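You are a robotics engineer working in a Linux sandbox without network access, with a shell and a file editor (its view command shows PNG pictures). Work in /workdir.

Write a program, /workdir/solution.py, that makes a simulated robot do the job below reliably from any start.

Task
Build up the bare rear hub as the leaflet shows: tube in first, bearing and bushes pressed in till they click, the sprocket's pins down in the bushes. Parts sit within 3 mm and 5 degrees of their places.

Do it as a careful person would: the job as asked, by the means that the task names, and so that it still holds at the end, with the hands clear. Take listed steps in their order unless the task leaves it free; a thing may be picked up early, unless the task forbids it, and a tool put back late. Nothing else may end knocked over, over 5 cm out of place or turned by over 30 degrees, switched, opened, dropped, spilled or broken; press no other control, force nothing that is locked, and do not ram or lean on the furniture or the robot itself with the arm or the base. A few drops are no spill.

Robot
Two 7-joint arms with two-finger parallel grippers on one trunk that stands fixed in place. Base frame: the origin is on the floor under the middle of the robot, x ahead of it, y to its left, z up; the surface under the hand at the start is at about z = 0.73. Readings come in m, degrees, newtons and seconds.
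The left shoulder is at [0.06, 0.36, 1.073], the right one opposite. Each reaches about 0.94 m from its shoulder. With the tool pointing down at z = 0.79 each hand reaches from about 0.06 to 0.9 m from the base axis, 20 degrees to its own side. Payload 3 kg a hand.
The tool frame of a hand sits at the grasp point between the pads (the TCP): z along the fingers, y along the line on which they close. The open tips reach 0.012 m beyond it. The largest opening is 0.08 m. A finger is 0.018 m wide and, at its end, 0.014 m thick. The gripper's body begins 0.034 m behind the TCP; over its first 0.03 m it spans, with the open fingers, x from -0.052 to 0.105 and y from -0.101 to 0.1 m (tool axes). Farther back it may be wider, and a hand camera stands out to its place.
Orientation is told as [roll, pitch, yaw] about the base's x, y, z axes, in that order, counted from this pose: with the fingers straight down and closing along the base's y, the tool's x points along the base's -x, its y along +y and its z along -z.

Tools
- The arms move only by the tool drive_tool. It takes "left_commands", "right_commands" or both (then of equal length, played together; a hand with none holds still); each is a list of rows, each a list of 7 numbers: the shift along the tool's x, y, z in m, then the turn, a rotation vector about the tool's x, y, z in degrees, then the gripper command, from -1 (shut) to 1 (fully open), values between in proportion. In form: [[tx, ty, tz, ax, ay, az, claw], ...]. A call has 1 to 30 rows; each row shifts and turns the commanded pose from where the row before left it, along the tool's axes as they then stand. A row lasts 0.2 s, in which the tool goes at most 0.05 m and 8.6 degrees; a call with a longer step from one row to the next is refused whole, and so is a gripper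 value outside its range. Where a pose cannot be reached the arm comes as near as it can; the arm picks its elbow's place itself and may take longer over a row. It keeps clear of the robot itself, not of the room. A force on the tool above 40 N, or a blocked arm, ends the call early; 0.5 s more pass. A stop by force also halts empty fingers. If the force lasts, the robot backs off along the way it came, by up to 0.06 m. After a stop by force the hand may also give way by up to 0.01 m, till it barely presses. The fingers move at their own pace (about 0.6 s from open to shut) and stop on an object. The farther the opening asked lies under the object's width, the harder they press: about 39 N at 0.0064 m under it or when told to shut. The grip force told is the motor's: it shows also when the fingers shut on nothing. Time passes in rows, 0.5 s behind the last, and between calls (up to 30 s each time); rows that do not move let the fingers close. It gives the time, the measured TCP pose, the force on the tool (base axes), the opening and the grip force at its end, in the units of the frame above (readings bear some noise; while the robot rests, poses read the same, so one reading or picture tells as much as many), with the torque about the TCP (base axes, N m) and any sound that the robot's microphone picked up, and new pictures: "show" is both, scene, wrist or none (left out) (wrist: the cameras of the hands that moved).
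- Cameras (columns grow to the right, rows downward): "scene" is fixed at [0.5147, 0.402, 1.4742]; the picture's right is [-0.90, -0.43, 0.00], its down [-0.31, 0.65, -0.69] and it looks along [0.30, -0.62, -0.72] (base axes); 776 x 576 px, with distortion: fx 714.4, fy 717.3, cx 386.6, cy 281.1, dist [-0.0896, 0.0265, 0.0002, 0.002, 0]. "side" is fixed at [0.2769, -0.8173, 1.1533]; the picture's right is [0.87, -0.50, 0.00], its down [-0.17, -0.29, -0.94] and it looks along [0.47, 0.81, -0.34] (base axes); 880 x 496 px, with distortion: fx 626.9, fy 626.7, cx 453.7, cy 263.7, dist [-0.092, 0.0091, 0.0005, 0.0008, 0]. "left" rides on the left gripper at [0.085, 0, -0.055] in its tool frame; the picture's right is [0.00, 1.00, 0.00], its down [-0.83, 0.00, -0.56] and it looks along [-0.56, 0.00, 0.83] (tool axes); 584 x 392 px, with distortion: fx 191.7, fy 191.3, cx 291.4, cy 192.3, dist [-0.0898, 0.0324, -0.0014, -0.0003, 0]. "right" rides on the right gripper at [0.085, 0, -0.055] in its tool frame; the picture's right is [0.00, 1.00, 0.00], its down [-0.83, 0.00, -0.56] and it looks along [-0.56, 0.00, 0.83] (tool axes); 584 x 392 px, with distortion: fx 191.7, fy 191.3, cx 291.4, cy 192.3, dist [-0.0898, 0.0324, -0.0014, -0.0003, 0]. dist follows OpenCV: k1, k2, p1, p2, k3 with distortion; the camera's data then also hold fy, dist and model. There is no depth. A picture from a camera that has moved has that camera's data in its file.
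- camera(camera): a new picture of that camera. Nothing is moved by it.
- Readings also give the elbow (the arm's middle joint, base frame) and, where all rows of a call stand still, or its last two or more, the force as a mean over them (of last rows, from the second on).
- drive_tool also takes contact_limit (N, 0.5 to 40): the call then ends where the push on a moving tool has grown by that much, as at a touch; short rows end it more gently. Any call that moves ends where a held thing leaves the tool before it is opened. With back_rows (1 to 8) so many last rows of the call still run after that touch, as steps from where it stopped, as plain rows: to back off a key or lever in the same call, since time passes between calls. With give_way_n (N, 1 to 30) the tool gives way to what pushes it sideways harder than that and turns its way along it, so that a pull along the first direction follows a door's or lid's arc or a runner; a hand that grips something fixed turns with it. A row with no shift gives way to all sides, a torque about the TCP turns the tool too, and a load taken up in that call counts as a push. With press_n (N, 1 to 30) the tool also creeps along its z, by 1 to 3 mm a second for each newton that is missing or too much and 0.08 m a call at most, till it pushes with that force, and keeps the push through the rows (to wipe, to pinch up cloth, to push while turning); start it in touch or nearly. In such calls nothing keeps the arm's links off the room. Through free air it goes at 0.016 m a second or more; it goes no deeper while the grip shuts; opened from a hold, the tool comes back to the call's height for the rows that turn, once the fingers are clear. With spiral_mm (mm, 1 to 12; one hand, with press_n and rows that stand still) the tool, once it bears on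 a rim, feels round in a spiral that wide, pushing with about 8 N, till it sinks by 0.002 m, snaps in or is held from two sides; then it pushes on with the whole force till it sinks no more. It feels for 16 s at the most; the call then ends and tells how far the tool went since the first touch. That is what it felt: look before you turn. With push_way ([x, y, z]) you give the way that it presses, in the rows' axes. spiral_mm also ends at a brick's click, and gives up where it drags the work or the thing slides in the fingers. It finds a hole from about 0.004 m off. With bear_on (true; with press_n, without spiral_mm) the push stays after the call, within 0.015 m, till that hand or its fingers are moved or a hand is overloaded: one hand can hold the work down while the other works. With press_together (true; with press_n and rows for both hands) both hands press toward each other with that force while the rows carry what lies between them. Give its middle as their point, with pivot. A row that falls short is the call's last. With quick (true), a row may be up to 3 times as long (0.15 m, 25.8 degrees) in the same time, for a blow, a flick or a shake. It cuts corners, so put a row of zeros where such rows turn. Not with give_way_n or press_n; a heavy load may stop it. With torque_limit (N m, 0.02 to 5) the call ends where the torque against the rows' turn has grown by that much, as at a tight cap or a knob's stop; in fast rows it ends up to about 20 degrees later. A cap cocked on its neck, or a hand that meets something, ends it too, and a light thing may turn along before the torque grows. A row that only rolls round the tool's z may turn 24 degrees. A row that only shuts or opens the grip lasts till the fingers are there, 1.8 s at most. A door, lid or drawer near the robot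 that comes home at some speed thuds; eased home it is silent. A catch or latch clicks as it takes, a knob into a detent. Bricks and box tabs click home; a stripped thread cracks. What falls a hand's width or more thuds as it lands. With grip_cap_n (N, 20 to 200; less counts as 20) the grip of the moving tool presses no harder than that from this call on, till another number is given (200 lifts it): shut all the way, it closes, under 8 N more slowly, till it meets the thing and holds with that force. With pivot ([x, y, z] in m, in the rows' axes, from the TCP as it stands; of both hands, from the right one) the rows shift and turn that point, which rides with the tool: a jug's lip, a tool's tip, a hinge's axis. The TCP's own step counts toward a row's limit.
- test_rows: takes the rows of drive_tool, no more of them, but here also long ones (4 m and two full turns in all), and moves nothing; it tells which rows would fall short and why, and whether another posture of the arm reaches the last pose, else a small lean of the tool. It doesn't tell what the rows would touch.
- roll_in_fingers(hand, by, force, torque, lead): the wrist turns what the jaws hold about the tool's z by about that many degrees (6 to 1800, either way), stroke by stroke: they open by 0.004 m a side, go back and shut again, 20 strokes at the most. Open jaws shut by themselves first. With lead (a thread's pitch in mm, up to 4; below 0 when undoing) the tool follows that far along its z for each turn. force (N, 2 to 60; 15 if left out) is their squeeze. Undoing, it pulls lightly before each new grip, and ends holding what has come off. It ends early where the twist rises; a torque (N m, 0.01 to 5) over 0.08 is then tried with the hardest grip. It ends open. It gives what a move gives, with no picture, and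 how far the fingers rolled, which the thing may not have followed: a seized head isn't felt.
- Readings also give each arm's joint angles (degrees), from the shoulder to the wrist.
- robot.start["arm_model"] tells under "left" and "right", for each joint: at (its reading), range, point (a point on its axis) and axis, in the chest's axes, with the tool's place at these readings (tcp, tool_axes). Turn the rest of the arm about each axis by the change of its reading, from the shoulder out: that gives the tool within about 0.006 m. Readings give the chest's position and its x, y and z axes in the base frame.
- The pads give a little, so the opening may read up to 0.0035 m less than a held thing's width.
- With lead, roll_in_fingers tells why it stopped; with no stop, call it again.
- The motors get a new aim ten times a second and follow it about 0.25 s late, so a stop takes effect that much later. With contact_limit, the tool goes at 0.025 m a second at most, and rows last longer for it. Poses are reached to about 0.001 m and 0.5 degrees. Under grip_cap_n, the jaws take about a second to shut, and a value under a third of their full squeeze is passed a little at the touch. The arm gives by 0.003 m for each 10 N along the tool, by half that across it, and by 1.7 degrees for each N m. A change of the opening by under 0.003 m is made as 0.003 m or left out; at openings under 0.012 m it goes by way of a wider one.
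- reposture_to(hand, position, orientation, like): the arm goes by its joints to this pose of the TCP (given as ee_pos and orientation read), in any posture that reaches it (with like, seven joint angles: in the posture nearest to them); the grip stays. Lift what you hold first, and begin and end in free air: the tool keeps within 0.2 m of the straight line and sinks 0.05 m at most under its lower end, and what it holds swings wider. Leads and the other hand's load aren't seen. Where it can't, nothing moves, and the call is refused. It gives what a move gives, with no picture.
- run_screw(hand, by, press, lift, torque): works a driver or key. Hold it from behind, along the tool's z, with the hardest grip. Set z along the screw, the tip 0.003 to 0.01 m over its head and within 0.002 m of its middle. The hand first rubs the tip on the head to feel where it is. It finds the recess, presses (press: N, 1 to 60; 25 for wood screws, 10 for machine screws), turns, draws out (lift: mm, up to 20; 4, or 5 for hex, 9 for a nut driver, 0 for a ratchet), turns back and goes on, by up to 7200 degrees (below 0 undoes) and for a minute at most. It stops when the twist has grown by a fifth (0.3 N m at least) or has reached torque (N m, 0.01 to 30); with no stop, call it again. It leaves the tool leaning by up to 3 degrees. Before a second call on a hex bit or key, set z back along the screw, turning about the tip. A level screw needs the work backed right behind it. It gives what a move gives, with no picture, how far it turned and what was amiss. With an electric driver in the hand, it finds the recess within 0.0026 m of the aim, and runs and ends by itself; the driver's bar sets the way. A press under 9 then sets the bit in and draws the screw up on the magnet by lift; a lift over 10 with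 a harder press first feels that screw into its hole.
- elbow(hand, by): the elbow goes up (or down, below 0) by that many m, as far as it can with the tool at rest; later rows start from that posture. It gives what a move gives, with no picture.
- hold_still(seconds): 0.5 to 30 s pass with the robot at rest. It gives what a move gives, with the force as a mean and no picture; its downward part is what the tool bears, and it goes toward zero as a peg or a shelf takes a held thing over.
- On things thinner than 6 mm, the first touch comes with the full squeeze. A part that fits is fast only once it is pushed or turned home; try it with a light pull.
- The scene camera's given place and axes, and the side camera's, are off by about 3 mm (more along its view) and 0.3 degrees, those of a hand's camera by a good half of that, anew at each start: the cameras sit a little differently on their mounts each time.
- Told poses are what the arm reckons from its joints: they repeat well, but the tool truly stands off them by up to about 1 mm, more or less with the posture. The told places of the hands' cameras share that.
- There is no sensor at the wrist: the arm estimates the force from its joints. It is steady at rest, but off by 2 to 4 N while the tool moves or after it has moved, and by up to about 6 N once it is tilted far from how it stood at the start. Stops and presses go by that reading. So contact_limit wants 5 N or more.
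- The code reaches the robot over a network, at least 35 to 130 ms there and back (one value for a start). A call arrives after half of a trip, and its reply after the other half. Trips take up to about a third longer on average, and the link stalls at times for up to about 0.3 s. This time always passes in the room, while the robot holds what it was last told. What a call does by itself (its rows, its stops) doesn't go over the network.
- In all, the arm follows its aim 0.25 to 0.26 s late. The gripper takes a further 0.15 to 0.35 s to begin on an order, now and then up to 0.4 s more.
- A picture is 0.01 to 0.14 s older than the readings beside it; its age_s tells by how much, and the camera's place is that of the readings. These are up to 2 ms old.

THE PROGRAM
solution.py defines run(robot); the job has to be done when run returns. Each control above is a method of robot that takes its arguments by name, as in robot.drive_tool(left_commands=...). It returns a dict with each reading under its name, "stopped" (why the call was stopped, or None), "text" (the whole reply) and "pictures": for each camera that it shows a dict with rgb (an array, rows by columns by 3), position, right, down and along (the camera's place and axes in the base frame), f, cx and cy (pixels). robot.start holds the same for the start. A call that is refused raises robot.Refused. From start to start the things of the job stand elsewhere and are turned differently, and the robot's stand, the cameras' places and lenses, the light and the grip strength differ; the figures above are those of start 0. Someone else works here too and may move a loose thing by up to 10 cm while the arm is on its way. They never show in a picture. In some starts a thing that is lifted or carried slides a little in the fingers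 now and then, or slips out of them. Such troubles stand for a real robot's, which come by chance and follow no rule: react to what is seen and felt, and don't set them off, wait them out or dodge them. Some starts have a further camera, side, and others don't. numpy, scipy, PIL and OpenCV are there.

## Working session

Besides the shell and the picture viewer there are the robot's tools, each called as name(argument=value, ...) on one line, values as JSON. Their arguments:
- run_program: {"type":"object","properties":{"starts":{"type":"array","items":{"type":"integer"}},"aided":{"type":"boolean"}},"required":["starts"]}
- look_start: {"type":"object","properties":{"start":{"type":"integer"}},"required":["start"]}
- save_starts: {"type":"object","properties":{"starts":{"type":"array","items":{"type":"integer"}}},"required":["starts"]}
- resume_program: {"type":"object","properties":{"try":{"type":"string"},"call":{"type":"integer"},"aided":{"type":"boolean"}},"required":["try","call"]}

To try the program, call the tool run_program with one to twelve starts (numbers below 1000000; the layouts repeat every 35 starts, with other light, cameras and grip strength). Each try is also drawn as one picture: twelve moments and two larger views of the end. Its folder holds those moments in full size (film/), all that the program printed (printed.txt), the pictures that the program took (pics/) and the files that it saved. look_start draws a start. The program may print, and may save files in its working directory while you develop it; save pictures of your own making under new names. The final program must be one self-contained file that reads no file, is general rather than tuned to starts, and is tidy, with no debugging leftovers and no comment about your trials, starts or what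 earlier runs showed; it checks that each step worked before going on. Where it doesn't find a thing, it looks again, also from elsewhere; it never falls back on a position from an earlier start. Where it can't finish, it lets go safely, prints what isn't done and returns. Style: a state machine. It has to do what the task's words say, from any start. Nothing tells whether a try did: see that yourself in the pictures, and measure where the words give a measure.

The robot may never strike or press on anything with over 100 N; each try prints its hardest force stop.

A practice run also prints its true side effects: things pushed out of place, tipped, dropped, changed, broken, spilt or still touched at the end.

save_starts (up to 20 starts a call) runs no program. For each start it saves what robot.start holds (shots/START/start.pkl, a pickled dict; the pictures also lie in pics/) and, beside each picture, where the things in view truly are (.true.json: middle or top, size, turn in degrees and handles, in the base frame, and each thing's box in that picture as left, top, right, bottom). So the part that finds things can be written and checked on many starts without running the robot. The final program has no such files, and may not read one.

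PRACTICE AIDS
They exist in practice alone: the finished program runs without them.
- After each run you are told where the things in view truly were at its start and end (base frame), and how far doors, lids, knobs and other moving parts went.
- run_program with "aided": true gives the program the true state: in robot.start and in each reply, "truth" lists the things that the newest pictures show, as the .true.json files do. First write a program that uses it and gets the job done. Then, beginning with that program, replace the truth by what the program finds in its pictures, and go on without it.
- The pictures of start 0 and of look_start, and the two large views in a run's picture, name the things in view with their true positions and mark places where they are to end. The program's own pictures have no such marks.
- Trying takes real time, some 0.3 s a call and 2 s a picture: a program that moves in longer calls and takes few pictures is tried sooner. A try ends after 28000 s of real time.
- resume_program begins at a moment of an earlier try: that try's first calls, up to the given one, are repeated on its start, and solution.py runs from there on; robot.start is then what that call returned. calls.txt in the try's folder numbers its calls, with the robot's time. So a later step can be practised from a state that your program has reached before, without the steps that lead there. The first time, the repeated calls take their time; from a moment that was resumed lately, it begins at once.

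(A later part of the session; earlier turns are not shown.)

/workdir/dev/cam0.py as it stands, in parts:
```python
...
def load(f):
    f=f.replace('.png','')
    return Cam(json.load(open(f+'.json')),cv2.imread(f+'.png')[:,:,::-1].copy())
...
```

```bash
cd /workdir; cat dev/cam0.py dev/geo1.py dev/tile.py dev/summ2.py dev/pp.sh; cat solution.py; ls runs runs/007_start22
```

```text
import numpy as np, cv2, json
class Cam:
    def __init__(s,d,rgb=None):
        s.p=np.array(d['position'],float); R=np.array([d['right'],d['down'],d['along']],float)
        u,_,v=np.linalg.svd(R); s.R=u@v
        s.fx=d['f']; s.fy=d.get('fy',d['f']); s.cx=d['cx']; s.cy=d['cy']; s.k=np.array(d.get('dist',[0]*5),float)
        s.rgb=d['rgb'] if rgb is None else rgb
    def project(s,P):
        Q=(np.asarray(P,float)-s.p)@s.R.T
        z=np.maximum(Q[...,2],1e-4); x=Q[...,0]/z; y=Q[...,1]/z
        r2=np.minimum(x*x+y*y,9); k1,k2,p1,p2,k3=s.k
        g=1+r2*(k1+r2*(k2+r2*k3))
        return np.stack([s.fx*(x*g+2*p1*x*y+p2*(r2+2*x*x))+s.cx, s.fy*(y*g+p1*(r2+2*y*y)+2*p2*x*y)+s.cy],-1)
    def ray(s,uv):
        uv=np.asarray(uv,float).reshape(-1,1,2)
        K=np.array([[s.fx,0,s.cx],[0,s.fy,s.cy],[0,0,1]])
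        q=cv2.undistortPointsIter(uv,K,s.k,None,None,(3,50,1e-9)).reshape(-1,2)
        d=np.c_[q,np.ones(len(q))]@s.R
        return d/np.linalg.norm(d,axis=1,keepdims=True)
    def onz(s,uv,z):
        d=s.ray(uv); return s.p+d*((z-s.p[2])/d[:,2:3])
    def ortho(s,c,z,half,res):
        n=int(2*half/res); g=(np.arange(n)-n/2+.5)*res
        X,Y=np.meshgrid(g,-g)
        uv=s.project(np.stack([X+c[0],Y+c[1],np.full_like(X,z)],-1)).astype(np.float32)
        return cv2.remap(s.rgb,uv[...,0],uv[...,1],cv2.INTER_CUBIC)
def load(f):
    f=f.replace('.png','')
    return Cam(json.load(open(f+'.json')),cv2.imread(f+'.png')[:,:,::-1].copy())
def circ(c,r,z,n=72):
    a=np.linspace(0,2*np.pi,n,endpoint=False); return np.stack([c[0]+r*np.cos(a),c[1]+r*np.sin(a),np.full(n,z)],-1)
def tri(cams,uvs):
    A=np.zeros((3,3));b=np.zeros(3)
    for c,uv in zip(cams,uvs):
        d=c.ray(uv)[0]; M=np.eye(3)-np.outer(d,d); A+=M; b+=M@c.p
    return np.linalg.solve(A,b)
import sys; sys.path.insert(0,'/workdir/dev')
from cam0 import *
from scipy.optimize import least_squares
from scipy.spatial.transform import Rotation as Rot
from scipy.ndimage import map_coordinates, gaussian_filter
import copy
D='runs/004_start22/pics/'
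hv=[load(D+n+'_right') for n in '003 005 008 012 014 018 020 024 026'.split()]
def corr(c,m):
    k=copy.copy(c); k.p=c.p+c.R.T@m[:3]*1e-3; k.R=Rot.from_rotvec(np.radians(m[3:6])).as_matrix()@c.R; return k
names='hx hy yaw pr pcd zf bor bir zb fr borer zs flr zfl'.split()
x0=np.r_[np.zeros(6),759,-180,46,12.2,42,790,21,16.3,818,63,9,808,74,780]
def circles(x):
    g=dict(zip(names,x[6:])); c=np.array([g['hx'],g['hy']])/1e3; out=[]
    for k in range(4):
        a=np.radians(g['yaw']+90*k); out.append((c+g['pcd']/1e3*np.array([np.cos(a),np.sin(a)]),g['pr']/1e3,g['zf']/1e3,1))
    out+= [(c,g['bir']/1e3,g['zb']/1e3,1),(c,g['bor']/1e3,g['zb']/1e3,-1),(c,g['fr']/1e3,g['zf']/1e3,-1),(c,g['borer']/1e3,g['zs']/1e3,1),(c,g['flr']/1e3,g['zfl']/1e3,0)]
    return out
def pts(x,cam):
    k=corr(cam,x[:6]); return np.concatenate([k.project(circ(c,r,z,48)) for c,r,z,_ in circles(x)])
x=x0.copy()
for it,w in enumerate([7,5,4,3,2,2,1.5,1.5]):
    obs=[]
    for cam in hv:
        gray=gaussian_filter(cam.rgb.astype(float).mean(2),0.7)
        P=pts(x,cam).reshape(-1,48,2); T=np.roll(P,-1,1)-np.roll(P,1,1); N=np.stack([T[...,1],-T[...,0]],-1); N/=np.linalg.norm(N,axis=-1,keepdims=True)
        N*=np.sign(((P-P.mean(1,keepdims=True))*N).sum(-1,keepdims=True))
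        pol=np.repeat([c[3] for c in circles(x)],48); P=P.reshape(-1,2);N=N.reshape(-1,2)
        t=np.arange(-w-.5,w+.51,.1); S=P[:,None]+N[:,None]*t[None,:,None]
        v=map_coordinates(gray,[S[...,1],S[...,0]],order=3); g=(v[:,10:]-v[:,:-10]); tt=t[5:-5]
        g=np.where(pol[:,None]==0,abs(g),g*pol[:,None]); j=g.argmax(1); ok=(j>0)&(j<len(tt)-1)&(g.max(1)>3)
        obs.append((P+N*tt[j][:,None],N,ok))
    def res(x): return np.concatenate([(((pts(x,c)-o[0])*o[1]).sum(1))[o[2]] for c,o in zip(hv,obs)]+[x[:3]/1.7*.3,x[3:6]/.17*.3])
    r=least_squares(res,x,loss='cauchy',f_scale=max(.3,w/6)); x=r.x
    print(x[:6].round(2),dict(zip(names,x[6:].round(2).tolist())),np.median(abs(r.fun)).round(3))
np.save('dev/m22.npy',x[:6])
ims=[]
for cam in [hv[2],hv[4],hv[7],hv[8]]:
    im=cv2.resize(cam.rgb[:,:,::-1],None,fx=3,fy=3,interpolation=cv2.INTER_CUBIC)
    for p in pts(x,cam): cv2.circle(im,tuple(((p+.5)*3-.5).round().astype(int).tolist()),1,(0,0,255),-1)
    ims.append(im[220:920,550:1200])
cv2.imwrite('dev/t.png',np.vstack([np.hstack(ims[:2]),np.hstack(ims[2:])]))
import sys, numpy as np, cv2, os
# tile.py out ncols scale files...
out=sys.argv[1]; n=int(sys.argv[2]); sc=float(sys.argv[3]); ims=[]
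for f in sys.argv[4:]:
    crop=None
    if ':' in f: f,c=f.split(':'); crop=[int(x) for x in c.split(',')]
    im=cv2.imread(f)
    if crop: im=im[crop[1]:crop[3],crop[0]:crop[2]]
    im=cv2.resize(im,None,fx=sc,fy=sc,interpolation=cv2.INTER_CUBIC)
    cv2.putText(im,os.path.basename(f)[:-4],(5,18),0,0.6,(0,255,255),1)
    ims.append(im)
H=max(i.shape[0] for i in ims);W=max(i.shape[1] for i in ims)
ims=[cv2.copyMakeBorder(i,0,H-i.shape[0],0,W-i.shape[1],0) for i in ims]
while len(ims)%n: ims.append(ims[0]*0)
cv2.imwrite(out,np.vstack([np.hstack(ims[k:k+n]) for k in range(0,len(ims),n)]))
import pickle, json, glob, numpy as np
def truth(i):
    th={}
    for f in glob.glob(f'shots/{i}/pics/*.true.json'):
        for t in json.load(open(f))['things']:
            th[(t['name'],tuple(t['centre']))]=t
    return list(th.values())
if __name__=='__main__':
  for i in range(35):
    T=truth(i)
    g=lambda n:[t for t in T if t['name']==n]
    f=lambda t:'(%.3f %.3f%s)'%(t['centre'][0],t['centre'][1],'' if t['tilt']==0 and abs(t['foot_top_z'][0]-.73)<.001 else ' T%s %s'%(t['tilt'],t['foot_top_z']))
    print(i,'hub',f(g('bare rear hub')[0]),g('bare rear hub')[0]['yaw'],'spr',f(g('rear sprocket')[0]),'tube',f(g('black bearing spacer tube')[0]),'brg',f(g('sealed wheel bearing')[0]),'col',f(g('axle collar')[0]),'blk',[f(t) for t in g('collar block')],'bush',*[f(t) for t in g('rubber cush bush')],[f(t) for t in g('rear hub leaflet')])
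#!/bin/bash
sed -E 's/(right|left)_joint angles: \[[^]]*\]//; s/(right|left)_//g; s/ \[[-0-9., ]*\] t / t /; s/the force on the tool changed by as much as was asked; the commanded pose now lies on the row.s line, as far along as the tool got/TOUCH/g; s/\(\[0\.[0-9]*, -?0\.[0-9]*, 0\.744\], 0, \[0\.73, 0\.758\], -?[0-9.]*\),? ?//g' "$@"
import sys; sys.path.insert(0,'/workdir/dev')
from lib0 import *
def run(robot):
    robot=Rec(robot)
    try: go(robot)
    finally: robot.save()
def go(robot):
    b=Bot2(robot); h='right'; T=things(robot.start)
    b.move('left',[0.5,0.35,1.05],toolR(0))
    sc=robot.start['pictures']['side']; C=sc['position']
    az=np.degrees(np.arctan2(sc['along'][1],sc['along'][0])); print(az)
    P=C+0.42*np.array([np.cos(np.radians(az)),np.sin(np.radians(az)),0]); P[2]=C[2]-.06; print(P)
    b.move(h,P,toolR(az-90)); b.look(h); b.look('side')
    b.move(h,P,toolR(az)); b.look(h); b.look('side')
    b.claw(h,-1); b.look(h); b.look('side')
    b.move(h,P,toolR(az+90)); b.look(h); b.look('side')
    b.move(h,P-[0,0,.15],toolR(az+90)); b.look(h); b.look('side')
    s=T['sprocket'][0]; c=s['centre']; Rp=toolR(s['yaw']+270,0)
    b.move(h,[c[0],c[1],0.88],Rp,grip=1); b.move(h,[c[0],c[1],0.79],Rp); b.look(h)
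    b.move(h,[c[0],c[1],0.770],Rp); b.look(h)
    b.claw(h,-1); b.move(h,[c[0],c[1],0.89],Rp)
    P2=C+0.33*np.array([np.cos(np.radians(az)),np.sin(np.radians(az)),0]); P2[2]=C[2]+.02
    b.move(h,P2,Rp);  tr(b,h,'sprocket'); b.look('side')
    b.move(h,P2+[0,0,-.04],toolR(s['yaw']+240,0));  tr(b,h,'sprocket'); b.look('side')
    b.move(h,[c[0],c[1],0.89],Rp); b.move(h,[c[0],c[1],0.771],Rp); b.claw(h,1);b.move(h,[c[0],c[1],0.89],Rp)
    c=T['collar'][0]['centre']; Rp=toolR(az+90,0)
    b.move(h,[c[0],c[1],0.88],Rp);b.move(h,[c[0],c[1],0.757],Rp); b.claw(h,-1); b.move(h,[c[0],c[1],0.89],Rp)
    b.move(h,P2,Rp);  tr(b,h,'collar'); b.look('side')
    b.move(h,[c[0],c[1],0.89],Rp); b.move(h,[c[0],c[1],0.758],Rp); b.claw(h,1);b.move(h,[c[0],c[1],0.89],Rp)
    # noise study
    R=toolR(190,15); p=np.array([.7,-.2,.9]); b.move(h,p,R)
    for k in range(3): b.claw(h,1)
    for k in range(8): b.rel(h,[0,0,-.0002])
    for k in range(6): b.rel(h,[0,0,-.002],step=.0005)
    for k in range(6): b.rel(h,[0,0,.004],step=.002,contact_limit=10)
    print(robot.test_rows(right_commands=[[0.1,0,0,0,0,0,1],[0.1,0,0,0,0,0,1],[0.1,0,0,0,0,0,1]]))
    print(robot.test_rows(right_commands=[[0.01,0,0,0,0,0,1],[0.0,0,0,0,0,200,1]]))
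runs:
003_start9
004_start22
005_start22
006_start22
007_start22

runs/007_start22:
calls.txt
film
film.png
log.pkl
pics
printed.txt
solution.py
```

View /workdir/start0/pics/000_scene.png

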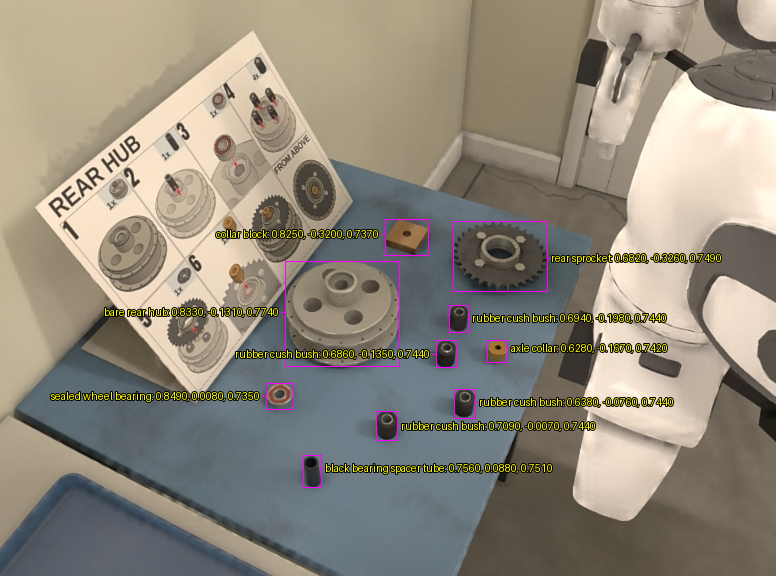

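```bash
cd /workdir; python dev/summ2.py; ls runs/004_start22/pics runs/005_start22/pics runs/006_start22/pics runs/007_start22/pics | grep png | tr '\n' ' '; cat shots/0/pics/000_scene.true.json | head -c 2500
```

```text
0 hub (0.833 -0.131) -86.0 spr (0.682 -0.326) tube (0.756 0.088) brg (0.849 0.008) col (0.628 -0.167) blk ['(0.825 -0.320)'] bush (0.694 -0.198) (0.638 -0.076) (0.686 -0.135) (0.709 -0.007) []
1 hub (0.786 0.048) -92.0 spr (0.631 -0.191) tube (0.722 0.158) brg (0.797 0.228) col (0.617 0.046) blk ['(0.775 -0.170)'] bush (0.576 -0.020) (0.621 0.159) (0.681 -0.018) (0.664 0.260) ['(0.976 0.011)']
2 hub (0.762 -0.075) -87.0 spr (0.630 -0.285) tube (0.723 0.036) brg (0.679 0.077) col (0.771 -0.359) blk ['(0.775 -0.270)'] bush (0.788 0.168) (0.647 -0.032) (0.626 0.032) (0.580 -0.029) []
3 hub (0.773 0.041) -106.0 spr (0.641 -0.260) tube (0.575 0.146) brg (0.825 0.216) col (0.765 -0.290) blk ['(0.775 -0.220)'] bush (0.676 -0.086) (0.561 0.006) (0.621 0.127) (0.667 0.217) []
4 hub (0.778 -0.174) -90.0 spr (0.634 -0.356) tube (0.568 0.021) brg (0.720 -0.025) col (0.619 -0.104) blk ['(0.775 -0.320)'] bush (0.623 0.121) (0.810 0.023) (0.668 -0.208) (0.618 -0.166) []
5 hub (0.780 -0.050) -90.0 spr (0.628 -0.220) tube (0.850 0.060) brg (0.621 -0.085) col (0.773 -0.300) blk ['(0.775 -0.220)'] bush (0.619 -0.019) (0.752 0.121) (0.688 0.129) (0.843 0.153) []
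6 hub (0.747 0.013) 2.0 spr (0.631 -0.176) tube (0.816 -0.103) brg (0.804 0.133) col (0.769 -0.110) blk ['(0.775 -0.220)'] bush (0.636 0.228) (0.679 0.127) (0.577 0.134) (0.542 0.183) ['(0.975 -0.055)']
7 hub (0.776 0.018) -95.0 spr (0.618 -0.229) tube (0.875 0.269) brg (0.665 0.176) col (0.842 -0.258) blk ['(0.775 -0.170)'] bush (0.563 0.204) (0.650 0.053) (0.633 -0.054) (0.742 0.213) []
8 hub (0.832 -0.177) -85.0 spr (0.706 -0.354) tube (0.776 -0.017) brg (0.847 -0.003) col (0.693 -0.211) blk ['(0.825 -0.320)'] bush (0.623 0.010) (0.677 -0.089) (0.820 0.052) (0.623 -0.046) []
9 hub (0.789 -0.180) -83.0 spr (0.613 -0.169) tube (0.809 -0.057) brg (0.592 0.005) col (0.711 -0.381 T90 [0.727, 0.756]) blk ['(0.755 -0.341)'] bush (0.760 0.014) (0.744 0.073) (0.652 -0.059) (0.877 0.128) []
10 hub (0.791 -0.084) -87.0 spr (0.632 -0.270) tube (0.638 0.178) brg (0.836 0.146) col (0.664 -0.050) blk ['(0.775 -0.220)'] bush (0.781 0.209) (0.678 0.012) (0.796 0.073) (0.710 0.081) []
11 hub (0.788 -0.082) -94.0 spr (0.598 -0.161) tube (0.794 0.224) brg (0.675 0.134) col (0.623 -0.010) blk ['(0.775 -0.220)'] bush (0.798 0.054) (0.685 0.046) (0.580 0.170) (0.671 0.218) []
12 hub (0.817 -0.037) -93.0 spr (0.695 -0.210) tube (0.691 -0.040) brg (0.688 0.226) col (0.683 -0.083) blk [] bush (0.677 0.027) (0.765 0.090) (0.794 0.187) (0.609 0.071) []
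13 hub (0.786 -0.191) -87.0 spr (0.586 -0.127) tube (0.812 -0.025) brg (0.811 0.115) col (0.637 -0.298) blk ['(0.775 -0.320)'] bush (0.634 0.031) (0.637 0.127) (0.832 -0.067) (0.685 0.087) []
14 hub (0.750 0.003) -177.0 spr (0.606 -0.212) tube (0.668 0.281) brg (0.727 0.224) col (0.625 -0.055) blk ['(0.775 -0.170)'] bush (0.846 0.167) (0.681 0.151) (0.623 0.135) (0.846 0.254) []
15 hub (0.792 0.031) -89.0 spr (0.627 -0.106) tube (0.841 0.176) brg (0.595 0.249) col (0.805 -0.096) blk ['(0.775 -0.170)'] bush (0.633 0.072) (0.709 0.172) (0.666 0.251) (0.596 0.147) []
16 hub (0.784 -0.001) -93.0 spr (0.611 -0.094) tube (0.594 0.035) brg (0.828 0.216) col (0.841 -0.193) blk ['(0.775 -0.270)'] bush (0.673 -0.210) (0.768 -0.149) (0.674 0.157) (0.597 0.166) []
17 hub (0.780 -0.050) -90.0 spr (0.638 -0.235) tube (0.808 0.061) brg (0.615 0.027) col (0.728 0.136) blk ['(0.775 -0.220)'] bush (0.577 -0.059) (0.777 0.207) (0.673 -0.086) (0.840 0.232) []
18 hub (0.760 -0.120) -84.0 spr (0.627 -0.319) tube (0.813 0.083) brg (0.713 0.028) col (0.587 -0.207) blk ['(0.775 -0.270)'] bush (0.601 -0.132) (0.847 0.002) (0.661 0.071) (0.566 0.003) ['(0.984 -0.100)']
19 hub (0.725 0.069) -158.0 spr (0.629 -0.166) tube (0.897 0.295) brg (0.692 0.264) col (0.844 -0.124) blk ['(0.775 -0.120)'] bush (0.707 0.332) (0.618 0.209) (0.753 0.217) (0.584 0.034) []
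20 hub (0.691 0.091) 31.0 spr (0.517 -0.002) tube (0.729 0.226) brg (0.631 -0.045) col (0.667 -0.151) blk ['(0.605 -0.138)'] bush (0.733 -0.047) (0.828 0.238) (0.858 0.070) (0.839 0.008) ['(0.872 -0.165)']
21 hub (0.788 0.029) -85.0 spr (0.583 -0.131) tube (0.734 0.165) brg (0.782 0.340) col (0.837 -0.084) blk ['(0.775 -0.120)'] bush (0.609 0.129) (0.624 0.046) (0.564 0.332) (0.611 0.233) []
22 hub (0.759 -0.180) -89.0 spr (0.591 -0.192) tube (0.751 -0.050) brg (0.776 0.012) col (0.667 -0.396) blk ['(0.775 -0.320)'] bush (0.602 0.113) (0.674 -0.032) (0.659 -0.329) (0.797 0.121) []
23 hub (0.786 -0.011) -95.0 spr (0.619 -0.224) tube (0.588 0.033) brg (0.851 0.214) col (0.703 0.116) blk ['(0.775 -0.220)'] bush (0.627 0.113) (0.644 -0.105) (0.757 0.159) (0.674 0.184) []
24 hub (0.767 -0.092) 88.0 spr (0.644 -0.281) tube (0.674 0.116) brg (0.642 0.034) col (0.784 -0.202) blk ['(0.775 -0.270)'] bush (0.597 -0.046) (0.757 0.140) (0.597 0.098) (0.657 -0.123) []
25 hub (0.780 0.050) -90.0 spr (0.589 -0.090) tube (0.661 0.281) brg (0.550 0.211) col (0.774 -0.058) blk ['(0.775 -0.120)'] bush (0.565 0.071) (0.806 0.182) (0.694 0.173) (0.609 0.120) ['(0.975 0.004)']
26 hub (0.782 -0.101) -91.0 spr (0.599 -0.297) tube (0.708 0.043) brg (0.710 0.108) col (0.753 0.040) blk ['(0.775 -0.270)'] bush (0.580 -0.061) (0.632 -0.091) (0.805 0.126) (0.591 -0.144) []
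27 hub (0.784 -0.042) -90.0 spr (0.637 -0.256) tube (0.607 0.066) brg (0.766 0.112) col (0.665 -0.094) blk ['(0.775 -0.220)'] bush (0.842 0.135) (0.801 -0.161) (0.612 -0.116) (0.635 0.192) []
28 hub (0.787 -0.094) -172.0 spr (0.594 -0.310) tube (0.628 0.190) brg (0.820 0.097) col (0.656 -0.137) blk ['(0.775 -0.270)'] bush (0.752 0.143) (0.618 -0.054) (0.581 -0.191) (0.765 0.048) []
29 hub (0.789 -0.046) -87.0 spr (0.630 -0.232) tube (0.717 0.066) brg (0.666 0.001) col (0.856 -0.176) blk ['(0.775 -0.220)'] bush (0.670 -0.075) (0.718 0.195) (0.601 -0.053) (0.801 0.093) []
30 hub (0.686 -0.167) 5.0 spr (0.639 -0.344) tube (0.802 -0.210) brg (0.586 0.056) col (0.693 -0.002) blk ['(0.775 -0.320)'] bush (0.572 -0.013) (0.644 0.059) (0.645 -0.057) (0.821 0.140) []
31 hub (0.822 -0.123) 92.0 spr (0.683 -0.336) tube (0.613 0.054) brg (0.710 -0.050) col (0.871 -0.274) blk ['(0.825 -0.270)'] bush (0.686 0.048) (0.637 -0.112) (0.739 0.145) (0.622 -0.174) []
32 hub (0.784 -0.116) -83.0 spr (0.621 -0.305) tube (0.855 -0.241) brg (0.584 -0.181) col (0.848 0.033) blk ['(0.775 -0.270)'] bush (0.645 0.068) (0.646 -0.194) (0.614 -0.066) (0.663 -0.133) []
33 hub (0.772 0.024) -105.0 spr (0.638 -0.214) tube (0.650 0.050) brg (0.675 0.156) col (0.650 -0.014) blk ['(0.775 -0.170)'] bush (0.786 -0.099) (0.776 0.214) (0.825 0.243) (0.624 -0.117) []
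34 hub (0.645 0.017) 6.0 spr (0.623 -0.163) tube (0.646 0.328) brg (0.619 0.267) col (0.769 -0.185) blk ['(0.775 -0.120)'] bush (0.626 0.147) (0.811 0.009) (0.813 0.219) (0.550 0.227) []
000_left.png 000_right.png 000_scene.png 000_side.png 003_right.png 005_right.png 008_right.png 009_side.png 010_scene.png 012_right.png 014_right.png 015_side.png 016_scene.png 018_right.png 020_right.png 021_side.png 022_scene.png 024_right.png 026_right.png 031_right.png 033_right.png 036_right.png 038_right.png 040_right.png 042_right.png 000_left.png 000_right.png 000_scene.png 000_side.png 005_right.png 009_right.png 011_right.png 013_right.png 015_right.png 019_right.png 021_right.png 023_right.png 026_right.png 029_right.png 031_right.png 034_right.png 036_right.png 039_right.png 042_right.png 044_right.png 047_right.png 050_right.png 052_right.png 054_right.png 058_right.png 060_right.png 062_right.png 065_right.png 068_right.png 071_right.png 072_side.png 074_right.png 077_right.png 080_right.png 082_right.png 083_side.png 085_right.png 084_side.png 101_right.png 103_right.png 106_right.png 108_right.png 112_right.png 130_right.png 132_right.png 135_right.png 137_right.png 140_right.png 158_right.png 161_right.png 163_right.png 166_right.png 170_right.png 171_right.png 177_right.png 183_right.png 185_right.png 187_right.png 188_side.png 195_right.png 196_side.png 198_right.png 199_side.png 201_right.png 203_right.png 205_right.png 212_right.png 217_right.png 219_right.png 221_right.png 222_side.png 229_right.png 231_right.png 233_right.png 235_right.png 238_right.png 239_side.png 000_left.png 000_right.png 000_scene.png 000_side.png 003_right.png 004_side.png 007_right.png 008_side.png 010_right.png 011_side.png 013_right.png 014_side.png 017_right.png 018_side.png 022_right.png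 024_right.png 029_right.png 030_side.png 032_right.png 033_side.png 046_right.png 047_side.png {"time_s": 0.0, "things": [{"name": "bare rear hub", "centre": [0.833, -0.131, 0.774], "size": [0.148, 0.148, 0.088], "yaw": -86.0, "tilt": 0, "foot_top_z": [0.73, 0.818], "box": [285, 261, 399, 366]}, {"name": "black bearing spacer tube", "centre": [0.756, 0.088, 0.751], "size": [0.017, 0.017, 0.042], "yaw": 107.0, "tilt": 0, "foot_top_z": [0.73, 0.772], "box": [303, 455, 321, 487]}, {"name": "rear sprocket", "centre": [0.682, -0.326, 0.749], "size": [0.135, 0.135, 0.038], "yaw": -73.0, "tilt": 0, "foot_top_z": [0.73, 0.768], "box": [453, 221, 547, 291]}, {"name": "axle collar", "centre": [0.628, -0.167, 0.742], "size": [0.024, 0.024, 0.024], "yaw": 150.0, "tilt": 0, "foot_top_z": [0.73, 0.754], "box": [487, 340, 507, 362]}, {"name": "sealed wheel bearing", "centre": [0.849, 0.008, 0.735], "size": [0.032, 0.032, 0.01], "yaw": 8.0, "tilt": 0, "foot_top_z": [0.73, 0.74], "box": [266, 383, 293, 409]}, {"name": "rubber cush bush", "centre": [0.694, -0.198, 0.744], "size": [0.024, 0.024, 0.028], "yaw": -66.0, "tilt": 0, "foot_top_z": [0.73, 0.758], "box": [449, 305, 468, 332]}, {"name": "rubber cush bush", "centre": [0.638, -0.076, 0.744], "size": [0.024, 0.024, 0.028], "yaw": 119.0, "tilt": 0, "foot_top_z": [0.73, 0.758], "box": [454, 389, 475, 418]}, {"name": "rubber cush bush", "centre": [0.686, -0.135, 0.744], "size": [0.024, 0.024, 0.028], "yaw": 37.0, "tilt": 0, "foot_top_z": [0.73, 0.758], "box": [436, 340, 456, 367]}, {"name": "rubber cush bush", "centre": [0.709, -0.007, 0.744], "size": [0.024, 0.024, 0.028], "yaw": 23.0, "tilt": 0, "foot_top_z": [0.73, 0.758], "box": [376, 411, 397, 440]}, {"name": "collar block", "centre": [0.825, -0.32, 0.737], "size": [0.05, 0.05, 0.014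], "yaw": -90.0, "tilt": 0, "foot_top_z": [0.73, 0.744], "box": [385, 219, 428, 255]}]}
```

```bash
cd /workdir; python dev/tile.py dev/t.png 4 0.6 $(for i in 0 1 2 3 4 5 6 7 8 9 10 20; do echo shots/$i/pics/000_scene.png; done)
```

```text
(no output)
```

View /workdir/dev/t.png

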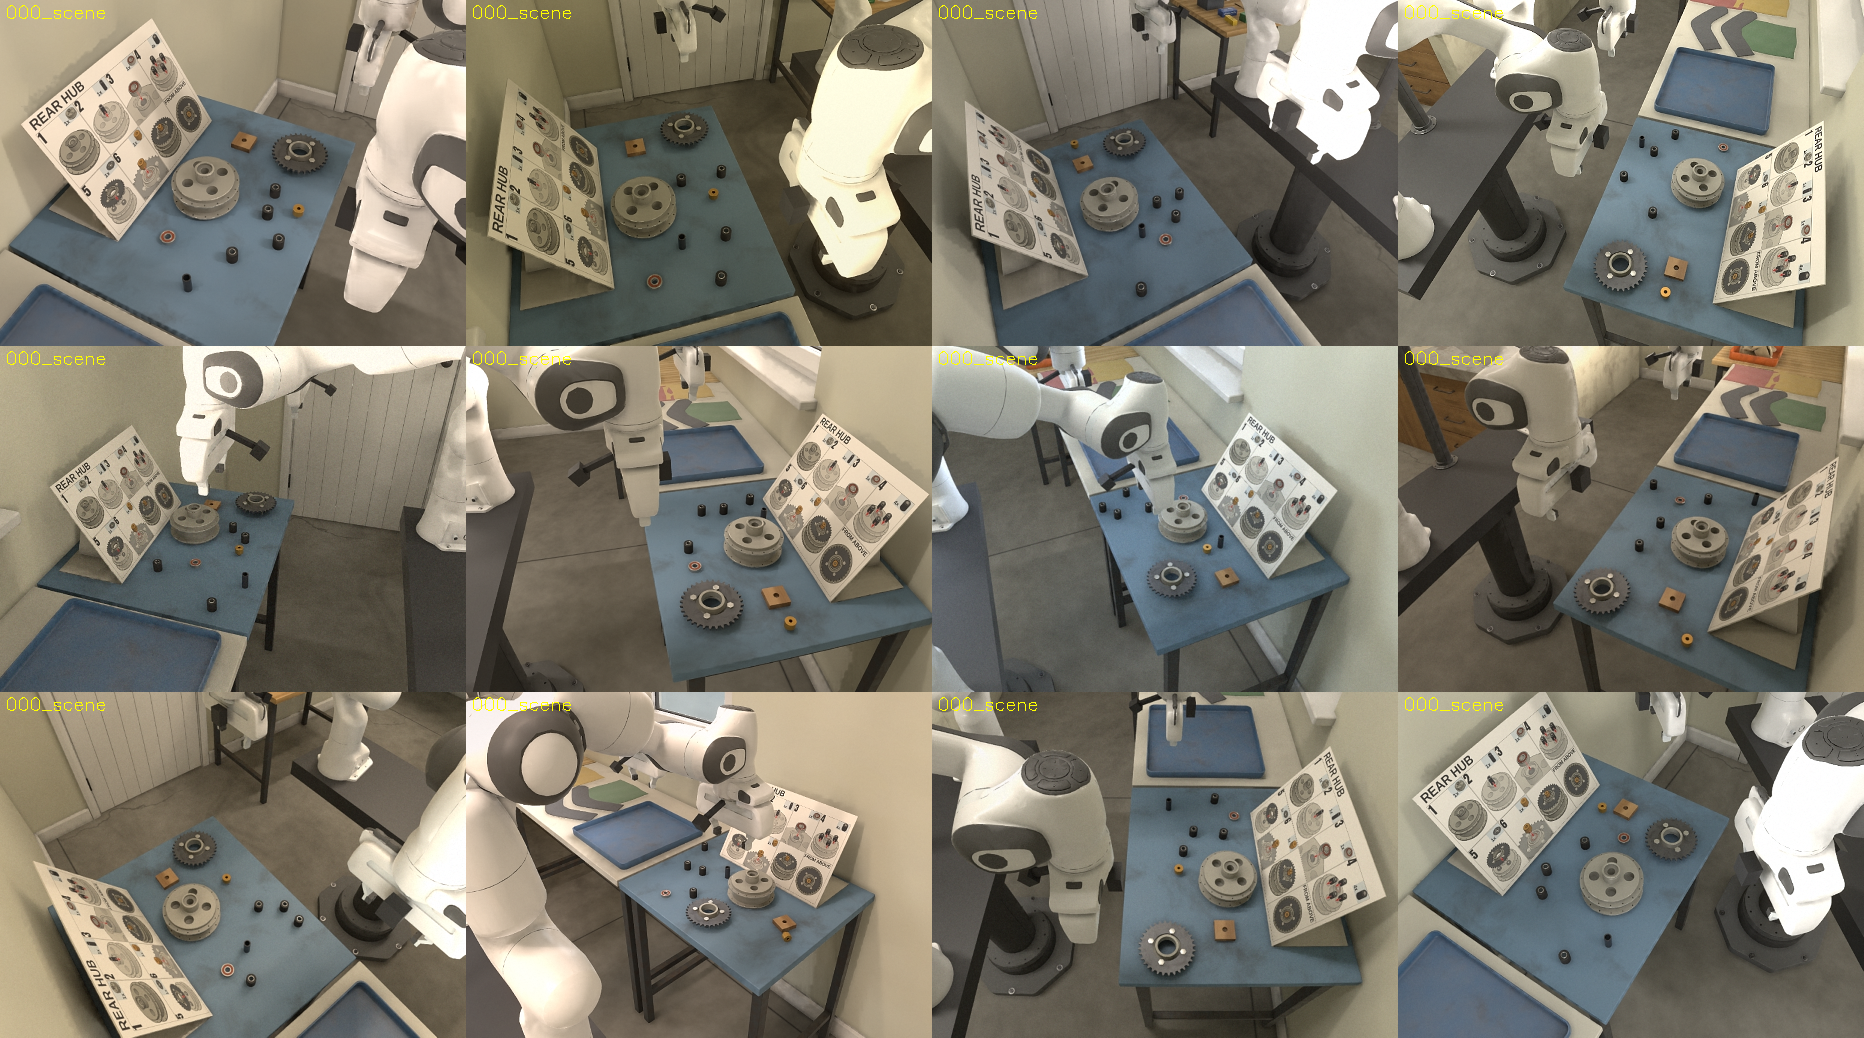

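```bash
cd /workdir; D=runs/005_start22/pics; python dev/tile.py dev/t.png 3 1.05 $D/005_right.png $D/011_right.png $D/015_right.png $D/019_right.png $D/031_right.png $D/036_right.png $D/042_right.png $D/054_right.png $D/062_right.png; D=runs/006_start22/pics; python dev/tile.py dev/t2.png 3 1.05 $D/183_right.png $D/187_right.png $D/195_right.png $D/198_right.png $D/205_right.png $D/212_right.png $D/219_right.png $D/229_right.png $D/238_right.png
```

```text
(no output)
```

View /workdir/dev/t.png

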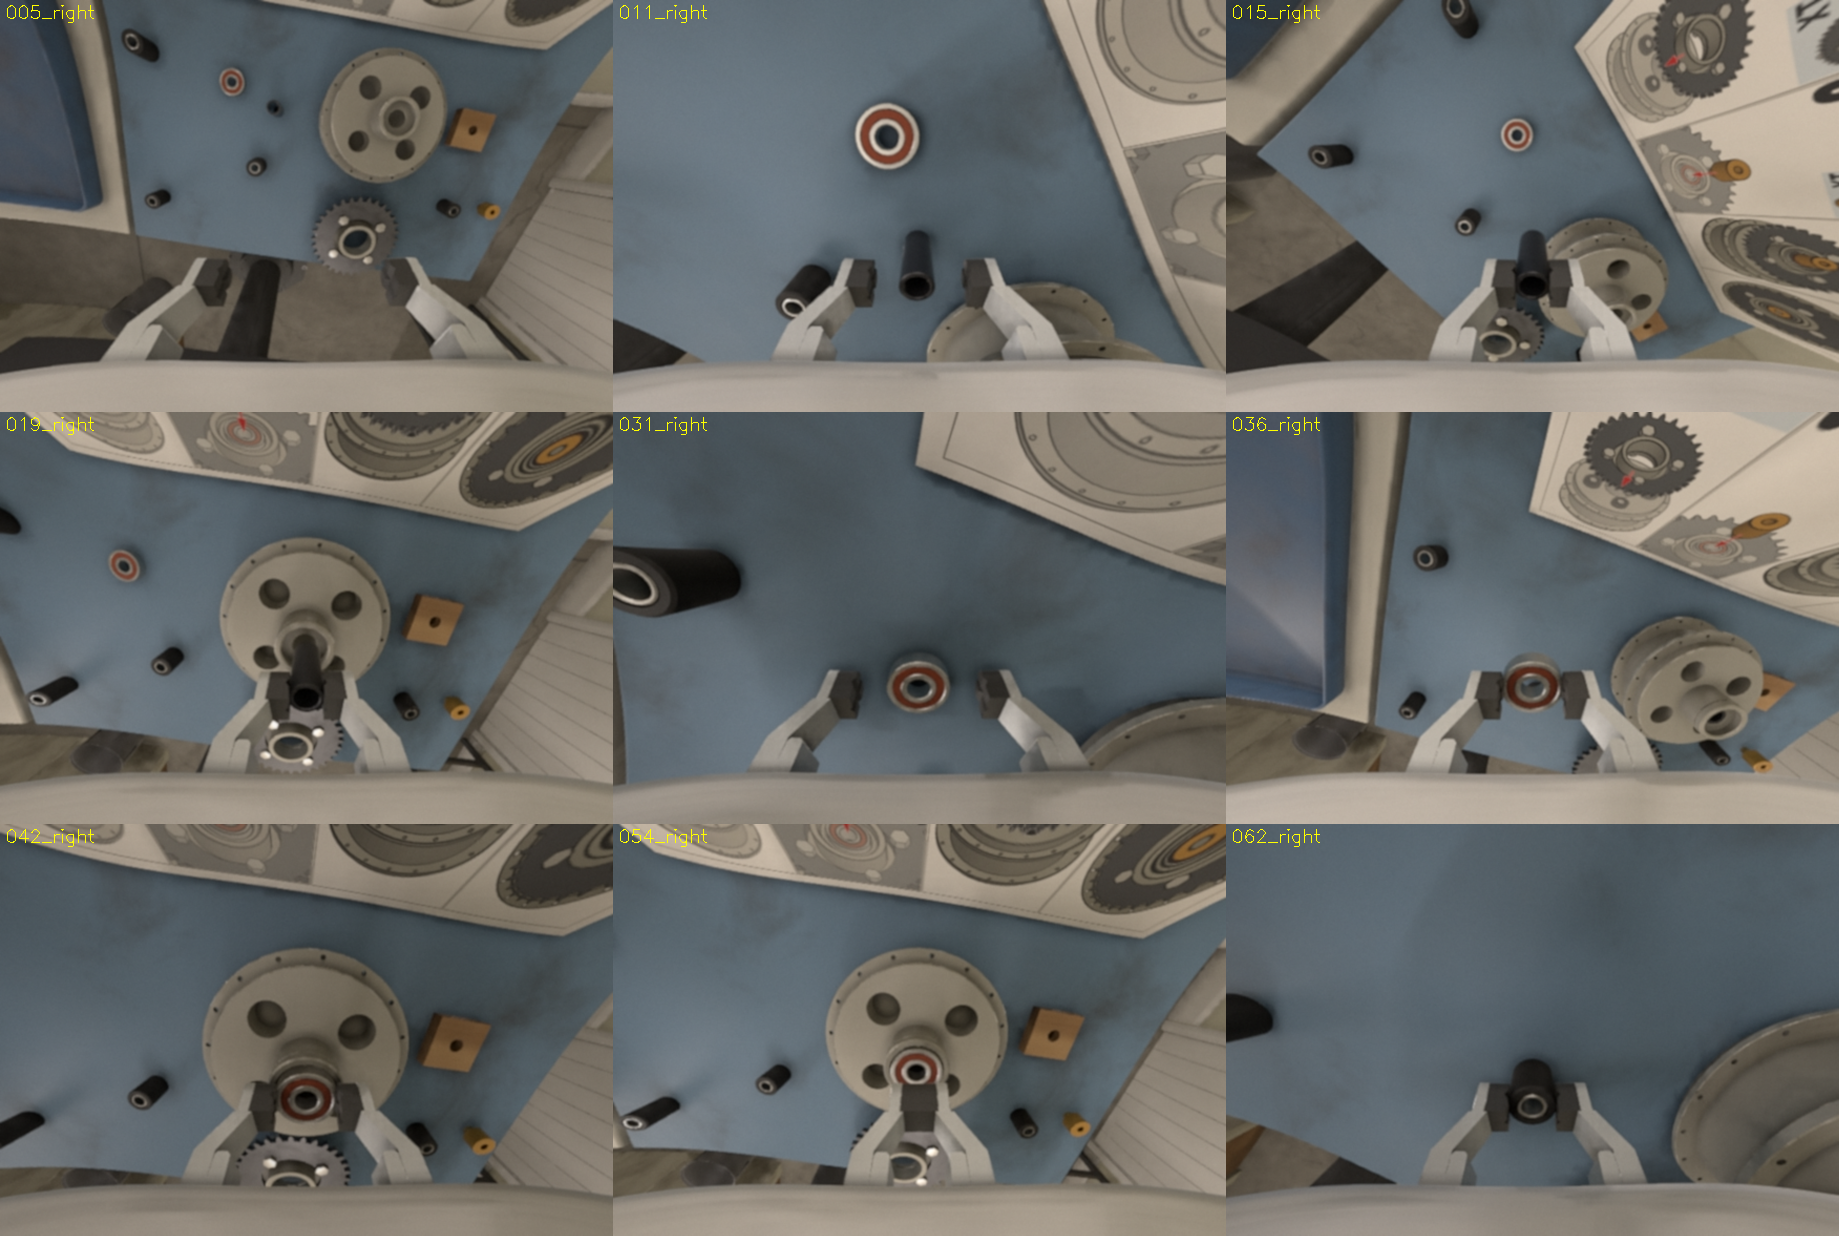

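View /workdir/dev/t2.png

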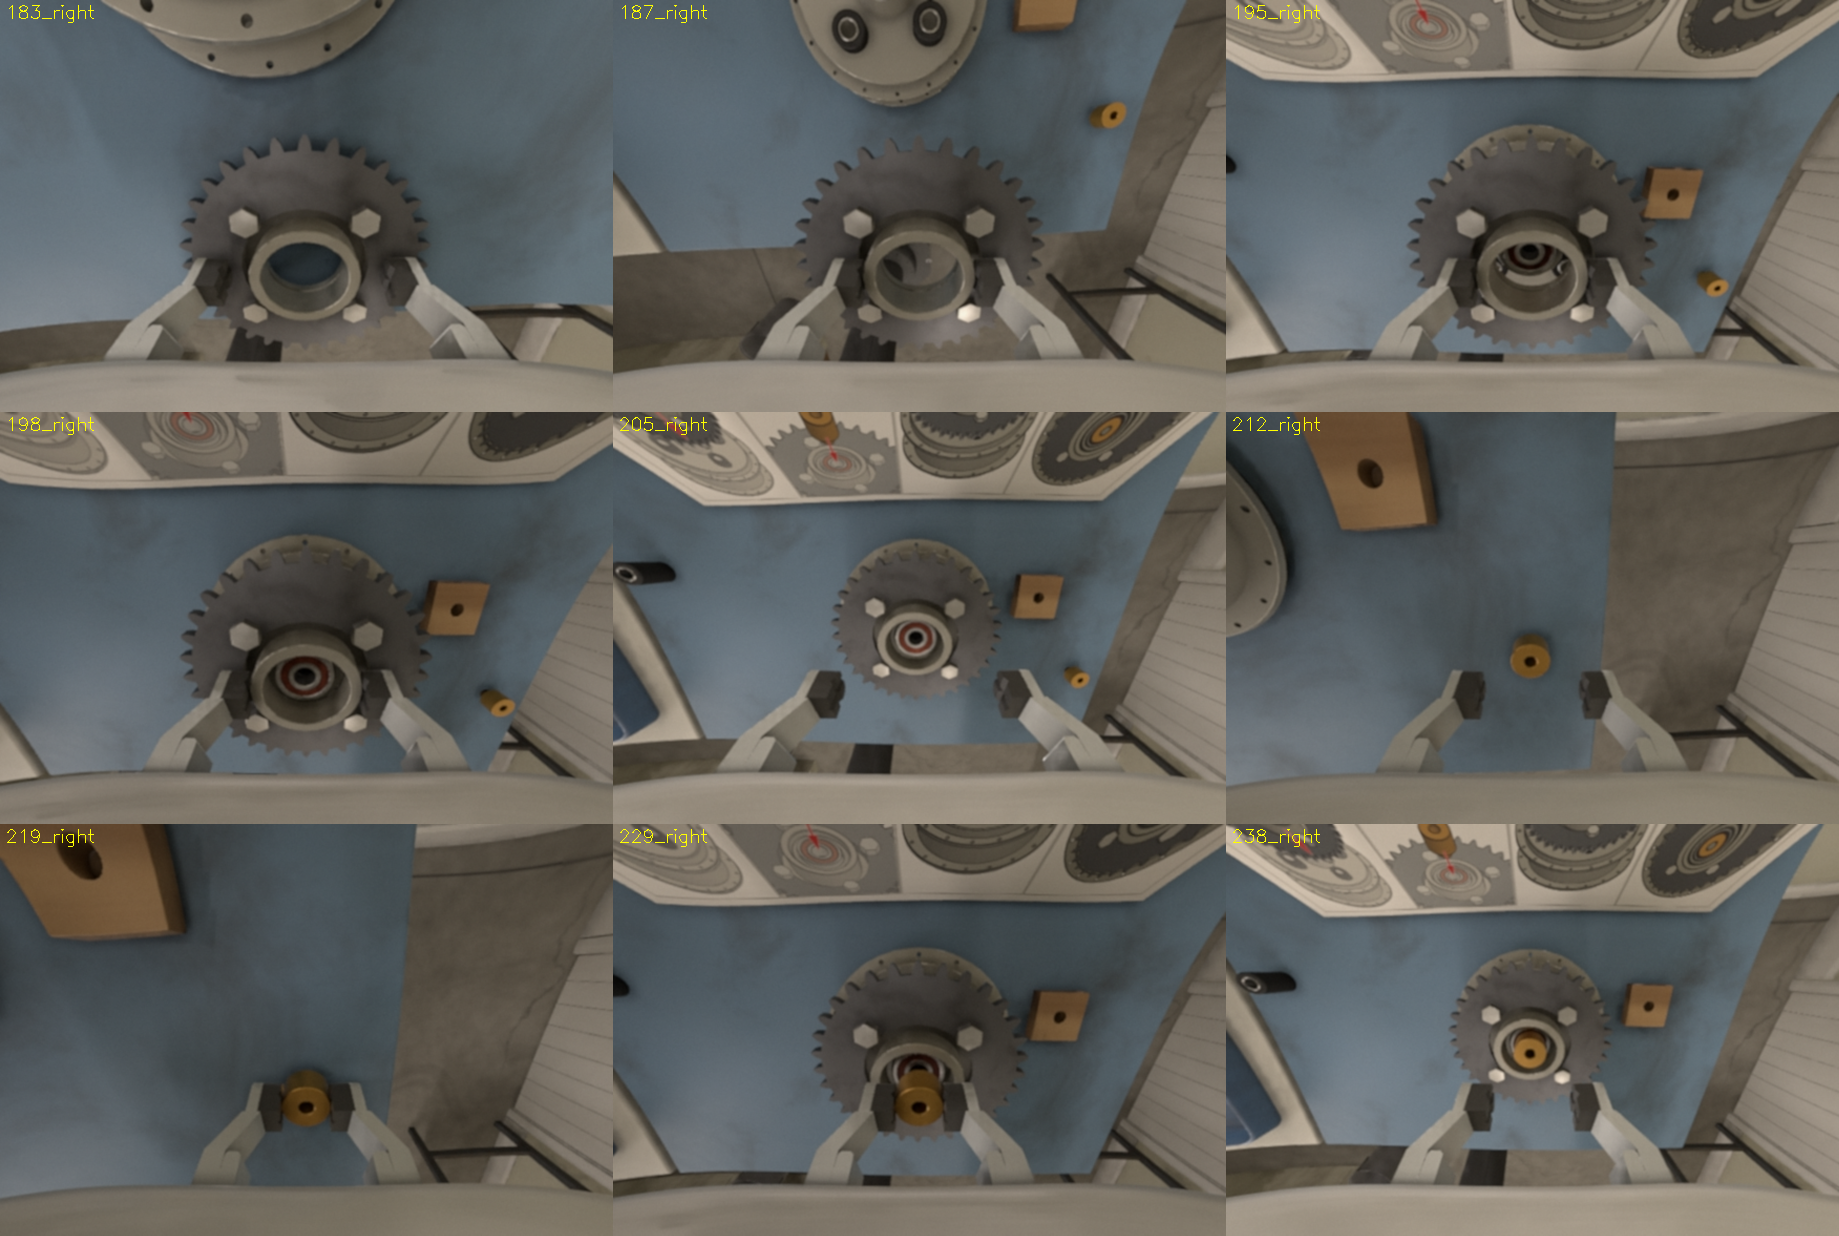

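```bash
cd /workdir; python - <<'E'
import pickle
L=pickle.load(open('runs/007_start22/log.pkl','rb'))
for n,kw,r in L[:6]:
    print(n,list(kw),{k:(v if k not in('pictures','truth','arm_model','text') else '...') for k,v in r.items() if not k.startswith('left')})
r=L[3][2]; print({k:(v if k!='rgb' else v.shape) for k,v in r['pictures']['right'].items()}); print(r['text'])
print(L[2][2]['text'])
print(L[0][2]['text'][:3000])
E
cat runs/007_start22/calls.txt | head -8
```

```text
start [] {'stopped': None, 'text': '...', 'time_s': 0.0, 'right_ee_pos': [0.5345, -0.2511, 1.0519], 'right_orientation': [0.0, -0.1, 0.1], 'right_ft_force': [0.0, 0.0, 0.0], 'right_moment': [0.0, 0.0, 0.0], 'right_finger_gap': 0.08, 'right_finger_force': 0.0, 'right_joint angles': [7.0, -9.2, 5.7, 132.0, 1.1, 57.1, 12.0], 'right_elbow': [0.089, -0.3481, 1.398], 'chest position': [0.0001, -0.0, 1.073], 'chest axes': [[1.0, 0.0, 0.0], [0.0, 1.0, 0.0], [0.0, 0.0, 1.0]], 'truth': '...', 'pictures': '...', 'arm_model': '...'}
drive_tool ['left_commands'] {'stopped': None, 'text': '...', 'time_s': 1.4, 'right_ee_pos': [0.5346, -0.2512, 1.0519], 'right_orientation': [0.0, 0.0, 0.1], 'right_ft_force': [0.1, 0.3, 0.1], 'right_moment': [-0.01, 0.02, 0.05], 'right_finger_gap': 0.08, 'right_finger_force': 0.1, 'right_joint angles': [7.0, -9.2, 5.7, 132.0, 1.1, 57.1, 12.0], 'right_elbow': [0.089, -0.3481, 1.398], 'chest position': [0.0002, -0.0001, 1.073], 'chest axes': [[1.0, 0.0, -0.0001], [0.0, 1.0, 0.0001], [0.0001, -0.0001, 1.0]], 'truth': '...', 'pictures': '...'}
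drive_tool ['right_commands'] {'stopped': None, 'text': '...', 'time_s': 4.8, 'right_ee_pos': [0.3216, -0.7607, 1.1419], 'right_orientation': [0.3, -0.1, -27.6], 'right_ft_force': [-0.7, 0.0, -0.4], 'right_moment': [0.08, -0.18, -0.08], 'right_finger_gap': 0.08, 'right_finger_force': 0.2, 'right_joint angles': [-20.8, -17.3, -32.6, 123.7, -9.4, 71.3, -21.5], 'right_elbow': [0.018, -0.3919, 1.395], "right joints allow a turn about the tool's z of": [140.0, -230.0], 'chest position': [0.0, 0.0002, 1.073], 'chest axes': [[1.0, 0.0, 0.0001], [0.0, 1.0, -0.0002], [-0.0001, 0.0002, 1.0]], 'truth': '...', 'pictures': '...'}
camera ['camera'] {'stopped': None, 'text': '...', 'taken': '', 'truth': '...', 'pictures': '...'}
camera ['camera'] {'stopped': None, 'text': '...', 'taken': '', 'truth': '...', 'pictures': '...'}
drive_tool ['right_commands'] {'stopped': None, 'text': '...', 'time_s': 7.8, 'right_ee_pos': [0.3217, -0.7603, 1.1417], 'right_orientation': [0.2, 0.2, 62.6], 'right_ft_force': [-0.5, -0.8, 1.0], 'right_moment': [0.13, -0.06, 0.19], 'right_finger_gap': 0.08, 'right_finger_force': 0.0, 'right_joint angles': [-7.6, -20.6, -43.6, 123.5, -15.0, 72.5, -107.2], 'right_elbow': [-0.002, -0.4089, 1.3899], "right joints allow a turn about the tool's z of": [230.0, -140.0], 'chest position': [0.0001, -0.0, 1.073], 'chest axes': [[1.0, 0.0, 0.0], [0.0, 1.0, 0.0], [0.0, 0.0, 1.0]], 'truth': '...', 'pictures': '...'}
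{'position': array([ 0.2461, -0.7224,  1.1968]), 'right': array([0.4655, 0.8851, 0.0022]), 'down': array([ 0.7305, -0.3856,  0.5636]), 'along': array([ 0.4997, -0.2607, -0.8261]), 'f': 191.7, 'cx': 291.4, 'cy': 192.3, 'fy': 191.3, 'dist': array([-0.0898,  0.0324, -0.0014, -0.0003,  0.    ]), 'model': 'radial', 'age_s': 0.084, 'rgb': (392, 584, 3)}
taken
time_s: 4.8
left_ee_pos: [0.4997, 0.3497, 1.0504]
left_orientation: [0.0, -0.1, -0.1]
left_ft_force: [-0.8, 2.0, -0.8]
left_moment: [-0.04, 0.05, -0.15]
left_finger_gap: 0.08
left_finger_force: 0.1
left_joint angles: [5.5, -17.3, -4.0, 140.5, -1.4, 56.6, 2.4]
left_elbow: [0.0447, 0.367, 1.3991]
right_ee_pos: [0.3216, -0.7607, 1.1419]
right_orientation: [0.3, -0.1, -27.6]
right_ft_force: [-0.7, 0.0, -0.4]
right_moment: [0.08, -0.18, -0.08]
right_finger_gap: 0.08
right_finger_force: 0.2
right_joint angles: [-20.8, -17.3, -32.6, 123.7, -9.4, 71.3, -21.5]
right_elbow: [0.018, -0.3919, 1.395]
right joints allow a turn about the tool's z of: [140.0, -230.0]
chest position: [0.0, 0.0002, 1.073]
chest axes: [[1.0, 0.0, 0.0001], [0.0, 1.0, -0.0002], [-0.0001, 0.0002, 1.0]]
time_s: 0.0
left_ee_pos: [0.5234, 0.2146, 1.0311]
left_orientation: [0.0, 0.0, -0.1]
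left_ft_force: [0.0, 0.0, 0.0]
left_moment: [0.0, 0.0, 0.0]
left_finger_gap: 0.08
left_finger_force: 0.0
left_joint angles: [12.4, -7.9, 4.9, 133.9, 0.8, 53.9, 16.7]
left_elbow: [0.0961, 0.345, 1.3969]
right_ee_pos: [0.5345, -0.2511, 1.0519]
right_orientation: [0.0, -0.1, 0.1]
right_ft_force: [0.0, 0.0, 0.0]
right_moment: [0.0, 0.0, 0.0]
right_finger_gap: 0.08
right_finger_force: 0.0
right_joint angles: [7.0, -9.2, 5.7, 132.0, 1.1, 57.1, 12.0]
right_elbow: [0.089, -0.3481, 1.398]
chest position: [0.0001, -0.0, 1.073]
chest axes: [[1.0, 0.0, 0.0], [0.0, 1.0, 0.0], [0.0, 0.0, 1.0]]
1 1.4 s drive_tool
2 4.8 s drive_tool
3 4.8 s camera
4 4.9 s camera
5 7.8 s drive_tool
6 7.9 s camera
7 8.0 s camera
8 9.5 s drive_tool
```

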